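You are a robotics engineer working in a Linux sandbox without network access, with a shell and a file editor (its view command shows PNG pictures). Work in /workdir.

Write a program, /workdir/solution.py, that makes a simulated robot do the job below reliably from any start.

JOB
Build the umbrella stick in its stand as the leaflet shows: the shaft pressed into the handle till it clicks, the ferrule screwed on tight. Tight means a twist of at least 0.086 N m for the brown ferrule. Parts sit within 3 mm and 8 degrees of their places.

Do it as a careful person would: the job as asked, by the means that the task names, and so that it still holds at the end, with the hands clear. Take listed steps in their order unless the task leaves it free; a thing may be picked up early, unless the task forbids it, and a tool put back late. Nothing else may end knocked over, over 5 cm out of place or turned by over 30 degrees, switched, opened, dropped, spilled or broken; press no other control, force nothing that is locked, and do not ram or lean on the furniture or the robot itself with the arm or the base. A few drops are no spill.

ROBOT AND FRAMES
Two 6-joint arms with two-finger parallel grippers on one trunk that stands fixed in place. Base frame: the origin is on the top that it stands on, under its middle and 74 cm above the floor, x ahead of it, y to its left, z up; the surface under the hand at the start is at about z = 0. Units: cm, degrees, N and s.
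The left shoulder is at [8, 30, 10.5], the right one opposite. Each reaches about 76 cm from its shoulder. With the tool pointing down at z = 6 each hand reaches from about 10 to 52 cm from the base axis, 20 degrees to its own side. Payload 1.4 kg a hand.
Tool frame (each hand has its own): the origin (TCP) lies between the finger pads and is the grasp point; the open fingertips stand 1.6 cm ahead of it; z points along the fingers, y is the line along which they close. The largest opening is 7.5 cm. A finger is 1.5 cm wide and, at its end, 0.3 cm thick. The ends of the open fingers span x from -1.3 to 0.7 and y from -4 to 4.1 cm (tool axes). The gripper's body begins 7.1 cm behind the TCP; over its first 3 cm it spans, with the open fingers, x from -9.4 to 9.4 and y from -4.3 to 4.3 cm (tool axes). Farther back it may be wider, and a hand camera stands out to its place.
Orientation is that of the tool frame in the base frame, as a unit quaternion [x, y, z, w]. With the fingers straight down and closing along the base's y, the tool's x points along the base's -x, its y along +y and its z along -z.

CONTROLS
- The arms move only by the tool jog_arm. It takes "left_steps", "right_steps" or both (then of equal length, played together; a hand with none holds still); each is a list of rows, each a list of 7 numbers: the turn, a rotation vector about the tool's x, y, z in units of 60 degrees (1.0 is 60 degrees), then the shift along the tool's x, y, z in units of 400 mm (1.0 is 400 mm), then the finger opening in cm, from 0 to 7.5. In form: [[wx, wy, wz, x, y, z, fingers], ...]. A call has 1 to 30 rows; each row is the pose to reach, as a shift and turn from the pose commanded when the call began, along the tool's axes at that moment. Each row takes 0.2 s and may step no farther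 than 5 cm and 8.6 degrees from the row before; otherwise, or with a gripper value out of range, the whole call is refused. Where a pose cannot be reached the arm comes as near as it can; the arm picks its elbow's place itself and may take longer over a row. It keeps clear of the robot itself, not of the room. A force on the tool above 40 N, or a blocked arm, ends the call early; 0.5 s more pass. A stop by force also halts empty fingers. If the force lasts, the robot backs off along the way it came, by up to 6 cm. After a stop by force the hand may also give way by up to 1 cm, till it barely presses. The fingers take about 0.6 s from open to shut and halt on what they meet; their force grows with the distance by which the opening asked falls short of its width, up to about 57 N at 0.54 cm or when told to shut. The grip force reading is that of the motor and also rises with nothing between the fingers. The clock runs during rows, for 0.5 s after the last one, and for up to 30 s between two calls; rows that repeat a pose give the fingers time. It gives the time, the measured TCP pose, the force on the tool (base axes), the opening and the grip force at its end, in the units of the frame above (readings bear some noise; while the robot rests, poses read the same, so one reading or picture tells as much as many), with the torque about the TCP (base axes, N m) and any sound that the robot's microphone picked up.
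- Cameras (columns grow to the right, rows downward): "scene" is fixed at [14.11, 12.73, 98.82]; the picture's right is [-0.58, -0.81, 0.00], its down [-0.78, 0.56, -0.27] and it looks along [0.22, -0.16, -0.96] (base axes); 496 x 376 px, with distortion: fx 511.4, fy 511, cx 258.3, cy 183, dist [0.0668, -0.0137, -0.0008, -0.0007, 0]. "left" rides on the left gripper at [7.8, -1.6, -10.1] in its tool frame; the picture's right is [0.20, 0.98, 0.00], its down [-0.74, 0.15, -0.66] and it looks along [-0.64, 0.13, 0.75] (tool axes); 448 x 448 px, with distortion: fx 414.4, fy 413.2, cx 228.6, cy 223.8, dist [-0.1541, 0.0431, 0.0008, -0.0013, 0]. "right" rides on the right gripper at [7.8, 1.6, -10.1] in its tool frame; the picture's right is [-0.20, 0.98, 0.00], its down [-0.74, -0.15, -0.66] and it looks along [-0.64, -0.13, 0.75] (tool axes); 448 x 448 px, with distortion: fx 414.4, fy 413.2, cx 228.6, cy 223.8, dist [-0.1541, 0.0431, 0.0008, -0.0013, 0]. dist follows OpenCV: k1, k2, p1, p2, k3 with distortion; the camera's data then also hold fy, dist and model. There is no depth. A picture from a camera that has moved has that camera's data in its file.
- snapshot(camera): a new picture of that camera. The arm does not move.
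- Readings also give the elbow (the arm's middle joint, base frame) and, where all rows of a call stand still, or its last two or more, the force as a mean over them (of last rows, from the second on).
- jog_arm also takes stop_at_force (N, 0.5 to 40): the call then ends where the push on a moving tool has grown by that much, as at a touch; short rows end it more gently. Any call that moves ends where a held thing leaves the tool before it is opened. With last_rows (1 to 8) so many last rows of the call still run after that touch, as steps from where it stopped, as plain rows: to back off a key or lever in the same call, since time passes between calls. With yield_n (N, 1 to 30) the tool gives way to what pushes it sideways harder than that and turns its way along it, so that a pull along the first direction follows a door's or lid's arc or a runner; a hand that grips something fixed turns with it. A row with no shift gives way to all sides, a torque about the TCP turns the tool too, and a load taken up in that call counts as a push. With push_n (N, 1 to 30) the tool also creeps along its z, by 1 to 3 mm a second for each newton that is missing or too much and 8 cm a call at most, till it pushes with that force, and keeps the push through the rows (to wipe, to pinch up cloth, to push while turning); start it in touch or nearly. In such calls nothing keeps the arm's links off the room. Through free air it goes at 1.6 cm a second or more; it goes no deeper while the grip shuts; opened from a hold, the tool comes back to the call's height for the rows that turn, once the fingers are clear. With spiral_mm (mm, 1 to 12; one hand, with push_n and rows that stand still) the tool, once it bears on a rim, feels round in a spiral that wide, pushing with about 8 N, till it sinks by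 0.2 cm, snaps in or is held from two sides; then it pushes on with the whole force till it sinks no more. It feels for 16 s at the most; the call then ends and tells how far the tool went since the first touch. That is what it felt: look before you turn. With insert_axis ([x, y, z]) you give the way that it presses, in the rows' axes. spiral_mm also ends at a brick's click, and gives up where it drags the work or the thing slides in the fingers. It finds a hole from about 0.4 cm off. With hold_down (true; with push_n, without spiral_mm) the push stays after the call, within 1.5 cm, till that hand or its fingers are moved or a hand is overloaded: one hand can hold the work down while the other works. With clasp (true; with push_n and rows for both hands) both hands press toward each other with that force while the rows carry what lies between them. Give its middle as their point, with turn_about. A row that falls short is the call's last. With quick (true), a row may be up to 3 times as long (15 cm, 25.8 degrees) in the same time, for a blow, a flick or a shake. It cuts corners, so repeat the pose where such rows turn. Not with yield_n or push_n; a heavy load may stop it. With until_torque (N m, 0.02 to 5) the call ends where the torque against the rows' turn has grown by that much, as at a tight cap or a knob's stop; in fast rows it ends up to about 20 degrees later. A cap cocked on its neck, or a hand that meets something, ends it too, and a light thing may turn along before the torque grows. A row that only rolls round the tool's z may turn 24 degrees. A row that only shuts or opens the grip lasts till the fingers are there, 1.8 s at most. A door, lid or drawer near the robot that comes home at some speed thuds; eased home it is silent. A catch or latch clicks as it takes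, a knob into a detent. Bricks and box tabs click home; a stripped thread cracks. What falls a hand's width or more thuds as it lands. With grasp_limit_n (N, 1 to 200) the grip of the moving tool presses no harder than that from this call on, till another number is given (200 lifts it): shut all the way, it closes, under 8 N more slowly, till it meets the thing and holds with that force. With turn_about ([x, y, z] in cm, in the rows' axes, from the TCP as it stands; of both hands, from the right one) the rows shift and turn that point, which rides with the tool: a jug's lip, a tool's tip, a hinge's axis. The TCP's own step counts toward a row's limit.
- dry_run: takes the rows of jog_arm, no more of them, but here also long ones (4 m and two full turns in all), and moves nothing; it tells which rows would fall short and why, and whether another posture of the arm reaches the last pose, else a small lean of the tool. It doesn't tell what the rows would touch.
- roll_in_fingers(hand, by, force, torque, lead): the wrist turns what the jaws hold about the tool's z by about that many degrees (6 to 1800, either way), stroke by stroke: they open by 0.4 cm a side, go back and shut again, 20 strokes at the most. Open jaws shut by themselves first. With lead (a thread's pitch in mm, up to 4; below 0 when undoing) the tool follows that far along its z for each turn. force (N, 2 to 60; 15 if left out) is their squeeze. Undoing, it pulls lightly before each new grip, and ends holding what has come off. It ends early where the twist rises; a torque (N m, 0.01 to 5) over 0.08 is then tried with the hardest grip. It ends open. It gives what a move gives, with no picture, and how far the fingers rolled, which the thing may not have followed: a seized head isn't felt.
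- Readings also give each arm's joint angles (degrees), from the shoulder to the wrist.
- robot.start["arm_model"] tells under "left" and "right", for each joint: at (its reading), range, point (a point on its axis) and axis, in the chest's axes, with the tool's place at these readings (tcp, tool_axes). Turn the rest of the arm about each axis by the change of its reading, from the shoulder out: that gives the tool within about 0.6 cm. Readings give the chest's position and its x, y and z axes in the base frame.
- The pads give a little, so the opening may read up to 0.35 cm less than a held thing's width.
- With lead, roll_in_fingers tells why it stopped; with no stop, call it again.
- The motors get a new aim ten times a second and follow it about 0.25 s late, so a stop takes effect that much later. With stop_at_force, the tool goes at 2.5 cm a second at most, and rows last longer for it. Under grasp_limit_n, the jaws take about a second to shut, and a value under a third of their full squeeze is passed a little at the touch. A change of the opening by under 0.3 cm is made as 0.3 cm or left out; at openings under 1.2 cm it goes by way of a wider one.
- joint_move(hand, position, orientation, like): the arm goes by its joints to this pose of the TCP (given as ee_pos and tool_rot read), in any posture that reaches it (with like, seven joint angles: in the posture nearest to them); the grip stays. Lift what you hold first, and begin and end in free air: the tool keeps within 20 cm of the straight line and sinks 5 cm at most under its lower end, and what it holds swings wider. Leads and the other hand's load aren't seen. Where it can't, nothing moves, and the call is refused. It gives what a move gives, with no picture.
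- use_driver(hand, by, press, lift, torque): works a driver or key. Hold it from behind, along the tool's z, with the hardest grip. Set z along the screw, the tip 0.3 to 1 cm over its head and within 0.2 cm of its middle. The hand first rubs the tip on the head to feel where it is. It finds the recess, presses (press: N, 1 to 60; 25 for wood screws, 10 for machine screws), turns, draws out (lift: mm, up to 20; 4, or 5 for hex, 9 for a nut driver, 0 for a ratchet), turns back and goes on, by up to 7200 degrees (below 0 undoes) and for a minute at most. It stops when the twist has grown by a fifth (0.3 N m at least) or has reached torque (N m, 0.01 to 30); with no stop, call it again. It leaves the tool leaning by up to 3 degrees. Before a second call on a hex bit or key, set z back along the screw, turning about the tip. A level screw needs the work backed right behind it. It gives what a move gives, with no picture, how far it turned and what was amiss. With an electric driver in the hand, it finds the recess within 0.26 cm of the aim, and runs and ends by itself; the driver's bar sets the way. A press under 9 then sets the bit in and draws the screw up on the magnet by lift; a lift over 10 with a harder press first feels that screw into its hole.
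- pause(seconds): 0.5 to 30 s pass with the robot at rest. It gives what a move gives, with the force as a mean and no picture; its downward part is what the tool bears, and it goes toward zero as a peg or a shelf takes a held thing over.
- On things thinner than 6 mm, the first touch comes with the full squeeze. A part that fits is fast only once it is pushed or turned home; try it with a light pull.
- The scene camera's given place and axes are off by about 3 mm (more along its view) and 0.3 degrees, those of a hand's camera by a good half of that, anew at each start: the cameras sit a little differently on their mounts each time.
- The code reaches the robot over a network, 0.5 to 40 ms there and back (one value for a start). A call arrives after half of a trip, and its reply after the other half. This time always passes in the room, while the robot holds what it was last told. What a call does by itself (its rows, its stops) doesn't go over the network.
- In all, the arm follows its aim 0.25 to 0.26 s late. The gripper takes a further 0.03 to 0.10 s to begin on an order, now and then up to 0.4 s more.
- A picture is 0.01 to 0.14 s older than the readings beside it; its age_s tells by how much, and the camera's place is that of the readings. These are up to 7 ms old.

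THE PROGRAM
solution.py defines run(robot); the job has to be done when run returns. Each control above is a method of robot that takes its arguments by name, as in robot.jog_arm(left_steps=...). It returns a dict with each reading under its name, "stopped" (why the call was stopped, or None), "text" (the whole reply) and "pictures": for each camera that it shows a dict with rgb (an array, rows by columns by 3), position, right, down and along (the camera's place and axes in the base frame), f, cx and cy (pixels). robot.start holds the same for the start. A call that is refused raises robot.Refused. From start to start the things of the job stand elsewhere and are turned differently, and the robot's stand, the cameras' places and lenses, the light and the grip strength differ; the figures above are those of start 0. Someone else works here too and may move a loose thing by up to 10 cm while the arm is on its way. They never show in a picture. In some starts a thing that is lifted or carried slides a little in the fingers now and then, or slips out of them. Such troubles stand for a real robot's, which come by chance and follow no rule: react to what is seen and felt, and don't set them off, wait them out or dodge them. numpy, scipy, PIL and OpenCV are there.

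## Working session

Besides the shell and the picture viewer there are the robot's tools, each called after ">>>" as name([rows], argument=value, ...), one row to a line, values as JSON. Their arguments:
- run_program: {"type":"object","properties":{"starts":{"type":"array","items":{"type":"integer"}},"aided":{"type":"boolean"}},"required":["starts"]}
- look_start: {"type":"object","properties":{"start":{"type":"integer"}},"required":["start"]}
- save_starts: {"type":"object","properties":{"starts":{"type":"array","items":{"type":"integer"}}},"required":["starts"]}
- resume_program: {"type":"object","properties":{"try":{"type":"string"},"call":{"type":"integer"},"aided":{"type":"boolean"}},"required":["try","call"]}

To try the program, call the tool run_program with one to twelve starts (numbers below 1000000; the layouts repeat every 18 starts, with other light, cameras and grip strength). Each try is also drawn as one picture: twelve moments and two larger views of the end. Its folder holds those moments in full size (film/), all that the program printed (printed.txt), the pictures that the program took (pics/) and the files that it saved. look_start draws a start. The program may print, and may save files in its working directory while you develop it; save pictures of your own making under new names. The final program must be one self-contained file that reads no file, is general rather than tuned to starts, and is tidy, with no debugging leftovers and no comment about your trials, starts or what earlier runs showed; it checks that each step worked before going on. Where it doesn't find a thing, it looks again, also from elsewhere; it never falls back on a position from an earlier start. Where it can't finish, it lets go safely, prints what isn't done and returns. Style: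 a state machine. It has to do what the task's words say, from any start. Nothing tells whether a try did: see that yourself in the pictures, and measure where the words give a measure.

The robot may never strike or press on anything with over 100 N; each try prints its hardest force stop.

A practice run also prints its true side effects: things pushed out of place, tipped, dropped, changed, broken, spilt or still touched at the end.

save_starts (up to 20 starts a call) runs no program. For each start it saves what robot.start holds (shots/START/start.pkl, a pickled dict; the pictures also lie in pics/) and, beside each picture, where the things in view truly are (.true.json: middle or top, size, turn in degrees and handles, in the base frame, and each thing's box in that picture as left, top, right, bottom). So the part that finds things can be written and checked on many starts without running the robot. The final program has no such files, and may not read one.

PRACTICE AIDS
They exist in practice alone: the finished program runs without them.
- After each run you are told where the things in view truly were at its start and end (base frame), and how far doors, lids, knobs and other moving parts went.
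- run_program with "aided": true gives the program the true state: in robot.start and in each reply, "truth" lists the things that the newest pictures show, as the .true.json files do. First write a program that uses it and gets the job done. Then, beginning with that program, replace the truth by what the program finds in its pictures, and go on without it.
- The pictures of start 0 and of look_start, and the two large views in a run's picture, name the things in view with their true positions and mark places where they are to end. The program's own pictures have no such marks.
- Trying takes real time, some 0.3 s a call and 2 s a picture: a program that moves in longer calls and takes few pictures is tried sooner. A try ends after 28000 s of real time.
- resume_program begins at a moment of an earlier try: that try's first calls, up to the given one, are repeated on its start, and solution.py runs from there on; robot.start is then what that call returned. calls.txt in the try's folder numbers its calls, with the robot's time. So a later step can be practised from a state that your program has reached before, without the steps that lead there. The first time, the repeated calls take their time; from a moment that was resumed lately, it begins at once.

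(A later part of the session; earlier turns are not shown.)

```bash
cd /workdir; wc -l src/*.py; ls runs | tail -20
```

```text
   241 src/a_base.py
   132 src/b_shapes.py
   351 src/c_motion.py
   102 src/d_calib.py
   139 src/e_fit.py
   312 src/f_find.py
   367 src/g_bench.py
   175 src/h_plan.py
   545 src/i_job.py
    66 src/y_debug.py
  2430 total
018_start64
018_start66
018_start69
018_start70
018_start71
022_start101
022_start120
022_start140
022_start221
022_start228
022_start66
022_start70
022_start79
022_start83
022_start85
022_start95
023_start0
024_start0
024_start1
025_start0
```

```bash
cd /workdir; cat src/a_base.py src/c_motion.py
```

```text
"""Builds the umbrella stick in its stand.

Lengths are in cm and angles in degrees. A pose is a 4 x 4 matrix; a part's own frame lies in the
middle of its foot, with z up its axis.
"""
import collections
import copy
import enum
import functools
import itertools
import time, pickle  #DBG

import cv2
import numpy as np
from scipy.spatial.transform import Rotation

rad, deg = np.radians, np.degrees
norm = np.linalg.norm
UP = np.array([0.0, 0.0, 1.0])


class Trouble(Exception):
    """A step did not work; the state machine decides what to try next."""


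# ---------------------------------------------------------------------------------- geometry

def unit(v):
    v = np.asarray(v, float)
    return v / np.maximum(norm(v, axis=-1, keepdims=True), 1e-12)


def spin(axis, angle):
    """Rotation matrices about the x (0), y (1) or z (2) axis."""
    angle = rad(np.asarray(angle, float))
    i, j = (axis + 1) % 3, (axis + 2) % 3
    m = np.zeros(angle.shape + (3, 3))
    m[..., axis, axis] = 1
    m[..., i, i] = m[..., j, j] = np.cos(angle)
    m[..., j, i] = np.sin(angle)
    m[..., i, j] = -m[..., j, i]
    return m


def turn(vector):
    return cv2.Rodrigues(rad(np.asarray(vector, float)))[0]


def turn_of(matrix):
    return deg(Rotation.from_matrix(matrix).as_rotvec())


def angle_between(a, b):
    return deg(np.arctan2(norm(np.cross(a, b)), np.dot(a, b)))


def swing(a, b):
    """The shortest rotation that takes direction a to direction b."""
    axis = np.cross(a, b)
    if norm(axis) < 1e-9:
        axis = np.cross(a, [0.6, 0.8, 0.0])
    return turn(unit(axis) * angle_between(a, b))


def heading(v):
    return deg(np.arctan2(v[1], v[0]))


def wrap(angle, period=360.0):
    return (angle + period / 2) % period - period / 2


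def pose(position=(0, 0, 0), rotation=np.eye(3)):
    m = np.eye(4)
    m[:3, :3], m[:3, 3] = rotation, position
    return m


def inverse(m):
    return pose(-m[:3, :3].T @ m[:3, 3], m[:3, :3].T)


def carry(m, points):
    return np.asarray(points, float) @ m[:3, :3].T + m[:3, 3]


def moved(m, shift=(0, 0, 0), rotation=np.eye(3), about=None):
    """The pose after a turn about a point (its own origin by default) and a shift, in base axes."""
    about = m[:3, 3] if about is None else about
    return pose(about + rotation @ (m[:3, 3] - about) + shift, rotation @ m[:3, :3])


def blend(a, b, share):
    return moved(a, (b[:3, 3] - a[:3, 3]) * share, turn(turn_of(b[:3, :3] @ a[:3, :3].T) * share))


def leaning(azimuth, lean):
    """Tool axes with the fingers leaning from straight down toward an azimuth, closing level."""
    return spin(2, azimuth) @ spin(1, 180 - lean)


# -------------------------------------------------------------------------------- kinematics

SHOULDER, UPPER_ARM, FOREARM, WRIST, HAND = 2.0, 26.4, (-6.0, 0.0, 24.5), 7.4, (4.4, 0.0, 16.62)
FLEX = np.array([0.0, 0.045, 0.09, 0.3, 1.1, 0.0])      # degrees per N m of the arm's own weight
PLAY = np.array([0.16, 0.05, 0.04, 0.055, 0.08, 0.1])   # between motor and link, either way


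class Chain:
    """One arm's joints; the motors' angles differ from the links' by offsets and by flex."""

    def __init__(self, hand, start):
        model = start["arm_model"][hand]
        self.side = 1 if hand == "right" else -1
        self.base = np.round(np.add(start["chest position"], [*model["point"][0][:2], 0]), 1)
        self.low, self.high = np.delete(np.array(model["range"]), 2, 0).T
        self.offset, self.footing = np.zeros(6), np.eye(3)

    def frames(self, q):
        """Tool poses, joint pivots and joint axes for link angles (..., 6)."""
        q, s = np.asarray(q, float), self.side
        r1 = self.footing @ spin(2, s * q[..., 0])
        r2 = r1 @ spin(1, q[..., 1])
        r3 = r2 @ spin(1, q[..., 2])
        r4 = r3 @ spin(1, q[..., 3])
        r6 = r4 @ spin(0, s * (q[..., 4] - 90)) @ spin(2, s * q[..., 5])
        p2 = self.base + r1[..., 0] * SHOULDER
        p3 = p2 + r2[..., 2] * UPPER_ARM
        p4 = p3 + r3 @ FOREARM
        p5 = p4 + r4[..., 2] * WRIST
        tool = np.zeros(q.shape[:-1] + (4, 4))
        tool[..., :3, :3], tool[..., :3, 3], tool[..., 3, 3] = r6, p5 + r6 @ HAND, 1
        pivots = np.stack([self.base + 0 * p2, p2, p3, p4, p5, p5], -2)
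        axes = np.stack([s * r1[..., 2], r1[..., 1], r1[..., 1], r1[..., 1], s * r4[..., 0], s * r6[..., 2]], -2)
        return tool, pivots, axes

    def twists(self, q, point):
        """Shift of a point of the hand, and the hand's turn, per degree of each joint (6 x 6)."""
        _, pivots, axes = self.frames(q)
        return np.vstack([rad(np.cross(axes, point - pivots)).T, axes.T])

    def solve(self, tool):
        """Link angles for a tool pose, or None if it is too far away."""
        w = (tool[:3, 3] - tool[:3, :3] @ HAND - self.base) @ self.footing
        m = spin(2, -heading(w)) @ self.footing.T @ tool[:3, :3]
        pitch = wrap(deg(np.arctan2(m[0, 2], m[2, 2])) - 130) + 130
        x = np.hypot(w[0], w[1]) - SHOULDER - WRIST * np.sin(rad(pitch))
        z = w[2] - WRIST * np.cos(rad(pitch))
        length = norm(FOREARM)
        cosine = (x * x + z * z - UPPER_ARM ** 2 - length ** 2) / (2 * UPPER_ARM * length)
        if abs(cosine) > 1:
            return None
        bend = np.arccos(cosine)
        q2 = deg(np.arctan2(x, z) - np.arctan2(length * np.sin(bend), UPPER_ARM + length * cosine))
        q3 = deg(bend - np.arctan2(FOREARM[0], FOREARM[2]))
        q5 = 90 - self.side * deg(np.arcsin(np.clip(m[1, 2], -1, 1)))
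        return np.array([self.side * heading(w), q2, q3, pitch - q2 - q3, q5, self.side * heading(m[1, 1::-1])])

    def sag(self, q):
        tool, p, axes = self.frames(q)
        weights = np.array([0.0, 1.3, 1.0, 0.45, 0.4, 0.6]) * 0.0981
        centres = np.array([p[0], (p[1] + p[2]) / 2, (p[2] + p[3]) / 2, 0.4 * p[3] + 0.6 * p[4], p[4],
                            p[4] + 7 * tool[:3, 2]])
        levers = np.array([weights[j:] @ (centres[j:] - p[j]) for j in range(6)])
        return FLEX * np.sum(axes * np.cross(levers, -UP), 1)

    def links(self, motors):
        return motors + self.offset + self.sag(motors)

    def tool(self, motors):
        return self.frames(self.links(motors))[0]

    def motors(self, tool, margin=2.0):
        """Motor angles for a true tool pose, or None if it is out of reach."""
        q = self.solve(tool)
        if q is None:
            return None
        q = q - self.offset - self.sag(q - self.offset)
        return q if self.room(q) >= margin else None

    def room(self, q):
        """How far the joints are from their limits and the elbow from being straight."""
        return min((q - self.low).min(), (self.high - q).min(), q[2] - 12)


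# ----------------------------------------------------------------------------------- cameras

class View:
    """A picture with its lens and the pose of its camera."""

    def __init__(self, picture):
        self.rgb = np.ascontiguousarray(picture["rgb"], np.uint8)
        self.height, self.width = self.rgb.shape[:2]
        self.focal = np.array([picture["f"], picture.get("fy", picture["f"])])
        self.centre = np.array([picture["cx"], picture["cy"]]) - 0.5
        self.lens = np.array(picture.get("dist", np.zeros(5)), float)
        axes = np.array([picture["right"], picture["down"], picture["along"]]).T
        self.pose = pose(picture["position"], Rotation.from_matrix(axes).as_matrix())
        self.arm, self.tools, self.openings, self.balls = None, {}, {}, []
        self.tint = np.zeros(3)

    def correct(self, change):
        """Shifts and turns the camera, and with it the hand that it rides on."""
        before, self.pose = self.pose, moved(self.pose, change[:3], turn(change[3:]))
        if self.arm:
            self.tools[self.arm.hand] = self.pose @ inverse(before) @ self.tools[self.arm.hand]

    @property
    def eye(self):
        return self.pose[:3, 3]

    def project(self, points):
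        p = (np.asarray(points, float) - self.eye) @ self.pose[:3, :3]
        depth = np.maximum(p[..., 2], 0.01)
        x, y = np.clip(p[..., 0] / depth, -1.2, 1.2), np.clip(p[..., 1] / depth, -1.2, 1.2)
        k1, k2, p1, p2, k3 = self.lens
        r = x * x + y * y
        gain = 1 + r * (k1 + r * (k2 + r * k3))
        bent = [x * gain + 2 * p1 * x * y + p2 * (r + 2 * x * x), y * gain + p1 * (r + 2 * y * y) + 2 * p2 * x * y]
        return np.stack(bent, -1) * self.focal + self.centre

    def rays(self, pixels):
        """Unit directions of pixels in the camera's own axes."""
        matrix = np.array([[self.focal[0], 0, self.centre[0]], [0, self.focal[1], self.centre[1]], [0, 0, 1]])
        flat = cv2.undistortPoints(np.asarray(pixels, float).reshape(-1, 1, 2), matrix, self.lens)[:, 0]
        return unit(np.c_[flat, np.ones(len(flat))])

    def on_level(self, pixels, z):
        rays = self.rays(pixels) @ self.pose[:3, :3].T
        return self.eye + rays * ((z - self.eye[2]) / np.minimum(rays[:, 2], -1e-3))[:, None]

    def inside(self, pixels, border=3):
        return np.all((pixels >= border) & (pixels <= np.array([self.width, self.height]) - 1 - border), -1)


def sample(image, pixels):
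    """Bilinear values of an image at pixels (..., 2)."""
    flat = np.asarray(pixels, np.float32).reshape(-1, 2)
    grid = np.resize(flat, (len(flat) // 1024 + 1, 1024, 2)) if len(flat) else np.zeros((1, 1024, 2), np.float32)
    values = cv2.remap(image, grid, None, cv2.INTER_LINEAR, borderMode=cv2.BORDER_REPLICATE)
    return values.reshape((-1,) + image.shape[2:])[:len(flat)].reshape(np.shape(pixels)[:-1] + image.shape[2:])


# ------------------------------------------------------------------------------ arms in motion

OPEN = 7.5
TRAVEL_FLOOR = 6.0
FRICTION = np.array([0.35, 1.0, 0.85, 1.0, 0.65, 0.7])        # degrees that a moving joint trails its aim
STIFFNESS = np.array([1.4, 1.4, 1.4, 0.16, 0.16, 0.16])       # N m per degree between aim and joint
BREAKAWAY = np.array([0.55, 1.45, 1.2, 1.3, 0.9, 1.05])       # smallest pulse that moves a resting joint

FINGER_BALLS = np.array([(x, radius, z, radius) for z, radius, xs in (
    (1.38, 0.22, (-0.35, 0.1, 0.5)), (0.7, 0.27, (-0.9, -0.25, 0.45)), (0.0, 0.33, (-1.5, -0.6, 0.4)),
    (-1.0, 0.5, (-2.3, -1.0, 0.25)), (-2.2, 0.7, (-3.2, -1.6, 0.0)), (-3.6, 0.95, (-4.4, -2.3, -0.2)),
    (-5.8, 1.3, (-8.3, -6.3, -4.3, -2.3, -0.5))) for x in xs])
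BODY_BALLS = np.array(
    [(x, y, -8.0, 1.25) for x in (-8.6, -6.5, -4.4, -2.3, -0.3) for y in (-3.2, -1.1, 1.1, 3.2)]
    + [(-4.4, 0, z, 3.2) for z in (-11, -14, -17, -20)] + [(-8.3, 0, -9.8, 1.7), (-8.4, 0, -16.6, 3.4)])
CAMERA_BALLS = np.array([(x, 0.2 * x, -12 + 0.08 * x, 0.8) for x in (0, 1.7, 3.4, 5.1, 6.8)]
                        + [(8.7, 1.8, -11.1, 1.6)])


class Arm:
    """What is known of one arm: its readings, its aim, its friction and what it holds."""

    def __init__(self, hand, start):
        self.hand, self.nominal = hand, Chain(hand, start)
        self.slack = np.zeros(6)
        self.lag = np.array([-FRICTION, FRICTION])
        self.pulse = np.array([BREAKAWAY, BREAKAWAY])
        self.grip = OPEN
        self.load = None
        self.q = None
        self.read(start)
        self.aim = self.q.copy()
        self.nominal_mount = inverse(self.nominal.frames(self.q)[0]) @ View(start["pictures"][hand]).pose
        self.chain, self.mount = copy.copy(self.nominal), self.nominal_mount

    def read(self, reply):
        """Takes the motor angles from a reply, sharpened by the finer readings of the tool's pose."""
        q = np.delete(np.array(reply[self.hand + "_joint angles"], float), 2)
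        tool = self.nominal.frames(q)[0]
        rotation = Rotation.from_quat(reply[self.hand + "_tool_rot"]).as_matrix()
        miss = np.r_[reply[self.hand + "_ee_pos"] - tool[:3, 3], turn_of(rotation @ tool[:3, :3].T), np.zeros(6)]
        weight = 1 / np.repeat([0.008, 0.06, 0.035, 0.035], 3)
        system = np.vstack([self.nominal.twists(q, tool[:3, 3]), np.eye(6)])
        q += np.linalg.lstsq(system * weight[:, None], miss * weight, rcond=None)[0]
        if self.q is not None:
            self.slack = np.clip(self.slack - (q - self.q), -PLAY, PLAY)
        self.q = q
        self.opening = reply[self.hand + "_grip_width"]
        self.force, self.torque = (np.array(reply[self.hand + key], float) for key in ("_force", "_torque"))

    @property
    def links(self):
        return self.chain.links(self.q) + self.slack

    @property
    def tool(self):
        return self.chain.frames(self.links)[0]

    @property
    def rest(self):
        """The aim, relative to the joints, at which friction holds them best."""
        return self.lag.mean(0)

    def rows(self, aims, grips):
        start = inverse(self.chain.frames(self.aim)[0])
        steps = [start @ tool for tool in self.chain.frames(np.array(aims))[0]]
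        return [[*map(float, turn_of(s[:3, :3]) / 60), *map(float, s[:3, 3] / 40), float(grip)]
                for s, grip in zip(steps, grips)]

    def balls(self, motors, opening=None, load=True):
        """Centres (n, m, 3) and radii (m) of balls that cover the arm; the finger balls come first."""
        motors = np.atleast_2d(motors)
        tools, p, _ = self.chain.frames(motors + self.chain.links(motors[0]) - motors[0])
        finger = FINGER_BALLS + [0, (self.opening if opening is None else opening) / 2, 0, 0]
        local = [finger, finger * [1, -1, 1, 1], BODY_BALLS, CAMERA_BALLS * [1, self.chain.side, 1, 1]]
        if load and self.load is not None:
            covering = self.load.shape.balls
            local.append(np.c_[carry(self.load.place, covering[:, :3]), covering[:, 3]])
        local = np.vstack(local)
        centres = local[:, :3] @ tools[:, :3, :3].transpose(0, 2, 1) + tools[:, None, :3, 3]
        links = [p[:, j] + share * (p[:, j + 1] - p[:, j]) for j in (1, 2) for share in (0.25, 0.5, 0.75, 1.0)]
        return np.concatenate([centres, np.stack(links, 1)], 1), np.r_[local[:, 3], 4.5, 4.5, 4.5, 6, 4.5, 4.5, 4.5, 4.5]


def prism(place, half=(0.0, 0.0), radius=0.0, top=0.0):
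    """An upright obstacle: a rectangle with rounded corners that reaches up to a height."""
    return [place[0, 3], place[1, 3], *unit(place[:2, 0] + 1e-9), *half, radius, top]


def prism_distance(points, prisms):
    """Distances (..., k) of points from upright obstacles; below zero inside."""
    x, y, c, s, half_x, half_y, radius, top = np.asarray(prisms, float).T
    dx, dy = points[..., :1] - x, points[..., 1:2] - y
    u, v = abs(c * dx + s * dy) - half_x, abs(c * dy - s * dx) - half_y
    side = np.hypot(np.maximum(u, 0), np.maximum(v, 0)) + np.minimum(np.maximum(u, v), 0) - radius
    over = points[..., 2:] - top
    return np.hypot(np.maximum(side, 0), np.maximum(over, 0)) + np.minimum(np.maximum(side, over), 0)


class Rig:
    """Both arms, moved through a room whose obstacles are known."""

    def __init__(self, robot):
        self.robot = robot
        self.left, self.right = self.arms = [Arm(hand, robot.start) for hand in ("left", "right")]
        self.heard, self.spacing, self.random = "", 2.0, np.random.default_rng(0)
        self.reset()

    def reset(self):
        """Forgets the calibration and the room."""
        for arm in self.arms:
            arm.chain, arm.mount = copy.copy(arm.nominal), arm.nominal_mount
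        self.obstacles = {"robot": [prism(pose(), radius=6, top=8), prism(pose(), radius=3, top=100)]
                          + [prism(pose(arm.chain.base), radius=5.0, top=15) for arm in self.arms]
                          + [prism(pose(arm.chain.base), (3.8, 10), top=0.6) for arm in self.arms]}
        self.wall, self.scene_error, self.tints = None, np.eye(4), {}

    def other(self, arm):
        return self.right if arm is self.left else self.left

    # -- talking to the robot

    def take(self, reply):
        for arm in self.arms:
            arm.read(reply)
        self.heard += " ".join(line for line in reply["text"].splitlines() if "sound" in line or "heard" in line)
        self.note(reply)  #DBG
        return reply

    def send(self, arm, aims, grips=None, **options):
        """Plays a list of motor aims, one row each."""
        grips = [arm.grip] * len(aims) if grips is None else grips
        aims, rows = np.clip(aims, arm.chain.low + 0.3, arm.chain.high - 0.3), []
        for before, aim, grip in zip([arm.aim, *aims], aims, grips):
            a, b = arm.chain.frames([before, aim])[0]
            pieces = int(max(norm(b[:3, 3] - a[:3, 3]) / 4.7, norm(turn_of(b[:3, :3] @ a[:3, :3].T)) / 8.2)) + 1
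            rows += [(between, grip) for between in np.linspace(before, aim, pieces + 1)[1:]]
        aims, grips = zip(*rows)
        for first in range(0, len(aims), 30):
            part = slice(first, first + 30)
            try:
                reply = self.robot.jog_arm(**{arm.hand + "_steps": arm.rows(aims[part], grips[part])}, **options)
            except self.robot.Refused as refusal:
                raise Trouble(f"a move was refused: {refusal}")
            self.take(reply)
            arm.aim, arm.grip = np.array(aims[part][-1]), grips[part][-1]
            AIMS[self.calls] = arm.hand, arm.aim.copy(), options  #DBG
            if reply["stopped"] or "out of reach" in reply["text"]:
                self.spacing += 0.8 * ("other arm" in reply["text"])
                self.regain(arm)
                raise Trouble(f"a move ended early: {reply['stopped'] or 'out of reach'}")

    def regain(self, arm):
        """After a move that ended early, makes the aim known again by setting it to where the arm is."""
        arm.aim = arm.q.copy()
        tool = arm.nominal.frames(arm.aim)[0]
        try:
            self.take(self.robot.joint_move(hand=arm.hand, position=tool[:3, 3].tolist(),
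                                            orientation=Rotation.from_matrix(tool[:3, :3]).as_quat().tolist()))
        except self.robot.Refused:
            pass

    def snapshot(self, arm=None):
        camera = arm.hand if arm else "scene"
        reply = self.robot.snapshot(camera=camera)
        self.truth = reply.get("truth")  #DBG
        picture = reply["pictures"][camera]
        view = View(picture)
        view.arm, view.tint = arm, self.tints.get(camera, view.tint)
        view.tools = {a.hand: a.tool for a in self.arms}
        view.openings = {a.hand: a.opening for a in self.arms}
        if arm:
            view.motors, view.slack = arm.q.copy(), arm.slack.copy()
            view.pose = arm.tool @ arm.mount
        else:
            view.pose = self.scene_error @ view.pose
        self.keep(view, picture)  #DBG
        return view

    # -- moving against friction

    def follow(self, arm, path, speed=2.0, learn=True, **options):
        """Runs along a path of motor angles at `speed` cm a row, with the aim ahead by each joint's friction."""
        path = np.vstack([arm.q, path])
        dense = np.vstack([np.linspace(a, b, int(abs(b - a).max()) + 2) for a, b in zip(path, path[1:])])
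        changes = np.diff(arm.chain.frames(dense)[0], axis=0)
        steps = np.max([norm(changes[:, :3, 3], axis=1), 0.55 * deg(norm(changes[:, :3, :3], axis=(1, 2))) / np.sqrt(2),
                        0.5 * norm(np.diff(dense, axis=0), axis=1)], 0)
        length = np.r_[0, np.cumsum(steps)]
        count = int(length[-1] / speed) + 3
        pace = np.minimum(np.minimum(np.arange(count), np.arange(count)[::-1] * 0.7) + 0.6, 2.0)
        while length[-1] * pace.max() / pace.sum() > speed * 1.1:
            pace = np.insert(pace, pace.argmax(), pace.max())
        marks = np.r_[0, np.cumsum(pace)] / pace.sum() * length[-1]
        points = np.array([np.interp(marks, length, joint) for joint in dense.T]).T
        drift, aims, furthest = np.zeros(6), [], points[0]
        for point in points[1:]:
            drift = np.where(abs(point - furthest) > 0.12, np.sign(point - furthest), drift)
            furthest = np.where((point - furthest) * drift > 0, point, furthest)
            aims.append(point + np.select([drift < 0, drift > 0], arm.lag, arm.rest))
        self.send(arm, aims + aims[-1:], **options)
        if learn:
            for j in np.flatnonzero(abs(points[-1] - points[max(-6, -len(points))]) > 1.0):
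                way = int(drift[j] > 0)
                trailing = np.clip((arm.aim[j] - arm.q[j]) * drift[j], -0.3, 2.0) * drift[j]
                arm.lag[way, j] += 0.25 * (trailing - arm.lag[way, j])

    def straight(self, arm, goal, start=None):
        """Motor angles along the straight line to a tool pose, or None if some lie out of reach."""
        start = arm.chain.tool(arm.q) if start is None else start
        count = int(max(norm(goal[:3, 3] - start[:3, 3]), norm(turn_of(goal[:3, :3] @ start[:3, :3].T)) / 5)) + 1
        path = [arm.chain.motors(blend(start, goal, (k + 1) / count), 0.3) for k in range(count)]
        return None if any(q is None for q in path) else np.array(path)

    def slide(self, arm, goal, speed=0.8, **options):
        path = self.straight(arm, goal)
        if path is None:
            raise Trouble("a straight move is out of reach")
        self.follow(arm, path, speed, **options)

    def nudge(self, arm, change):
        """Moves resting joints by fractions of a degree: a short pulse of the aim breaks them loose."""
        way, joints = (change > 0).astype(int), np.arange(6)
        size, before, slack = np.minimum(abs(change), 0.6), arm.q, arm.slack
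        kick = np.sign(change) * (arm.pulse[way, joints] + 1.3 * size)
        landing = before + arm.rest + change
        self.send(arm, [np.where(size > 0, landing + kick - np.sign(change) * size, landing), landing])
        gone = (arm.q - before) * np.sign(change)
        arm.slack = np.where(abs(arm.q - before) > 0.15, -0.3 * PLAY * np.sign(arm.q - before), slack)
        NUDGES.append((arm.hand, before, change, kick, arm.rest, arm.q - before))  #DBG
        adjust = np.select([gone < 0.35 * abs(change), gone > 1.5 * abs(change) + 0.05], [0.14, -0.2], 0.0)
        arm.pulse[way, joints] = np.clip(arm.pulse[way, joints] + adjust * (size > 0), 0.4 * BREAKAWAY, 1.8 * BREAKAWAY)

    def settle(self, arm, goal, point=(0, 0, 0), within=(0.1, 0.1, 1.5, 2.0), course=UP, tries=12):
        """Nudges the tool until a point of it lies as at the goal pose. Returns the miss in tolerances.

        `within` allows a miss beside a course, in height, in tilt and in heading.
        """
        gauge = np.diag(1 / np.repeat(within, (2, 1, 2, 1)))
        gauge[:2, 2] = -course[:2] / course[2] / within[0]
        ease = np.array([0.12, 0.2, 0.25, 0.5, 0.6, 0.7])
        for attempt in range(tries + 1):
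            tool = arm.tool
            miss = gauge @ np.r_[carry(goal, point) - carry(tool, point), turn_of(goal[:3, :3] @ tool[:3, :3].T)]
            worst = max(norm(miss[:2]), abs(miss[2]), norm(miss[3:5]), abs(miss[5]))
            if worst <= 1 or attempt == tries:
                self.log("settle", attempt, worst.round(1)) if worst > 1 or attempt > 7 else None  #DBG
                return worst
            system = gauge @ arm.chain.twists(arm.links, carry(tool, point))
            change = np.zeros(6)
            for count in range(1, 7):
                options = []
                for joints in map(list, itertools.combinations(range(6), count)):
                    a = system[:, joints]
                    step = np.linalg.solve(a.T @ a + np.diag(0.01 / ease[joints] ** 2), a.T @ miss)
                    options.append((norm(miss - a @ step) + 0.1 * norm(step / ease[joints]), joints, step))
                cost, joints, step = min(options, key=lambda option: option[0])
                if norm(miss - system[:, joints] @ step) < 0.7 or count == 6:
                    change[joints] = step
                    break
            if abs(change).max() > 1.2:
                self.follow(arm, [arm.q + change], 0.5)
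            else:
                self.nudge(arm, change)

    def set_grip(self, arm, opening, **options):
        self.send(arm, [arm.q + arm.rest] * 3, [opening] * 3, **options)

    def squeeze(self, arm, newtons):
        self.set_grip(arm, 0.0, grasp_limit_n=newtons)
        self.set_grip(arm, 0.0)

    def clicked(self):
        return "snap" in self.heard or "click" in self.heard

    # -- keeping clear

    def gaps(self, arm, motors, skip=(), opening=None, load=True, partner=None):
        """For each set of motor angles: the arm's smallest gap to anything else, and its height over the table."""
        centres, radii = arm.balls(motors, opening, load)
        prisms = [p for name, group in self.obstacles.items() if name not in skip for p in group]
        reach = prism_distance(centres, prisms)
        reach[:, -8:, 2:4] = np.inf
        gaps = reach.min(-1)
        if self.wall is not None:
            frame, half_width = self.wall
            local = carry(inverse(frame), centres)
            gaps = np.minimum(gaps, np.maximum(local[..., 2], abs(local[..., 0]) - half_width))
        other = self.other(arm)
        theirs, their_radii = other.balls(other.q if partner is None else partner)
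        squares = (centres ** 2).sum(-1)[..., None] + (theirs[0] ** 2).sum(-1) - 2 * centres @ theirs[0].T
        between = np.sqrt(np.maximum(squares, 0)) - radii[:, None] - their_radii
        wrist = arm.chain.frames(np.atleast_2d(motors))[1]
        unfolded = norm(wrist[:, 4] - wrist[:, 1], axis=1) - 17.5
        return (np.min([(gaps - radii).min(1), between.min((1, 2)) - self.spacing, unfolded], 0),
                (centres[..., 2] - radii).min(1))

    def clearance(self, arm, motors, floor=0.0, **options):
        gaps, heights = self.gaps(arm, motors, **options)
        return min(gaps.min(), heights.min() - floor)

    def route(self, arm, goal, margin=2.0):
        """A path of motor angles to the goal that keeps clear of everything, or None."""
        ends = np.array(self.gaps(arm, [arm.q, goal]))[..., None]

        def free(a, b):
            line = np.linspace(a, b, int(abs(b - a).max() / 1.5) + 2)
            away = np.array([abs(line - end).max(1) for end in (arm.q, goal)])
            need = np.minimum([[margin], [TRAVEL_FLOOR + margin]], (ends - 0.3 + [[[0.08]], [[0.15]]] * away).min(1))
            return np.all(np.array(self.gaps(arm, line)) >= need)

        if free(arm.q, goal):
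            return [goal]
        low, high = arm.chain.low + 3, arm.chain.high - 3
        trees = [[[arm.q]], [[goal]]]
        for attempt in range(400):
            mine, theirs = trees[attempt % 2], trees[1 - attempt % 2]
            branch = mine[0 if attempt < 40 else self.random.integers(len(mine))]
            share = self.random.uniform(0, 0.6)
            point = branch[-1] + share * (theirs[0][0] - branch[-1])
            point += self.random.normal(size=6) * [10, 14, 14, 14, 4, 4] * self.random.uniform(0.4, 1.4) + [0, -10, 3, -3, 0, 0]
            point = np.clip(point, low, high)
            if not free(branch[-1], point):
                continue
            mine.append(branch + [point])
            for end in sorted(theirs, key=lambda b: abs(b[-1] - point).max())[:3]:
                if free(point, end[-1]):
                    path = mine[-1] + end[::-1] if attempt % 2 == 0 else end + mine[-1][::-1]
                    for _ in range(3):
                        for k in range(1, len(path) - 1):
                            nearer = 0.65 * path[k] + 0.175 * (path[k - 1] + path[k + 1])
                            if free(path[k - 1], nearer) and free(nearer, path[k + 1]):
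                                path[k] = nearer
                    return path[1:]
        return None

    def travel(self, arm, goal):
        """Goes through free air to a set of motor angles; if the robot refuses one way, takes a wider one."""
        for margin in (2.0, 3.5, 5.0):
            path = None if goal is None else self.route(arm, goal, margin) or self.route(arm, goal, 1.0)
            if path is None:
                break
            try:
                return self.follow(arm, path, 3.2) if abs(goal - arm.q).max() > 1 else None
            except Trouble as trouble:
                self.log("TRAVEL", trouble, np.array(path))  #DBG
                if "reach" not in str(trouble):
                    raise
        raise Trouble("there is no free way for the arm")
```

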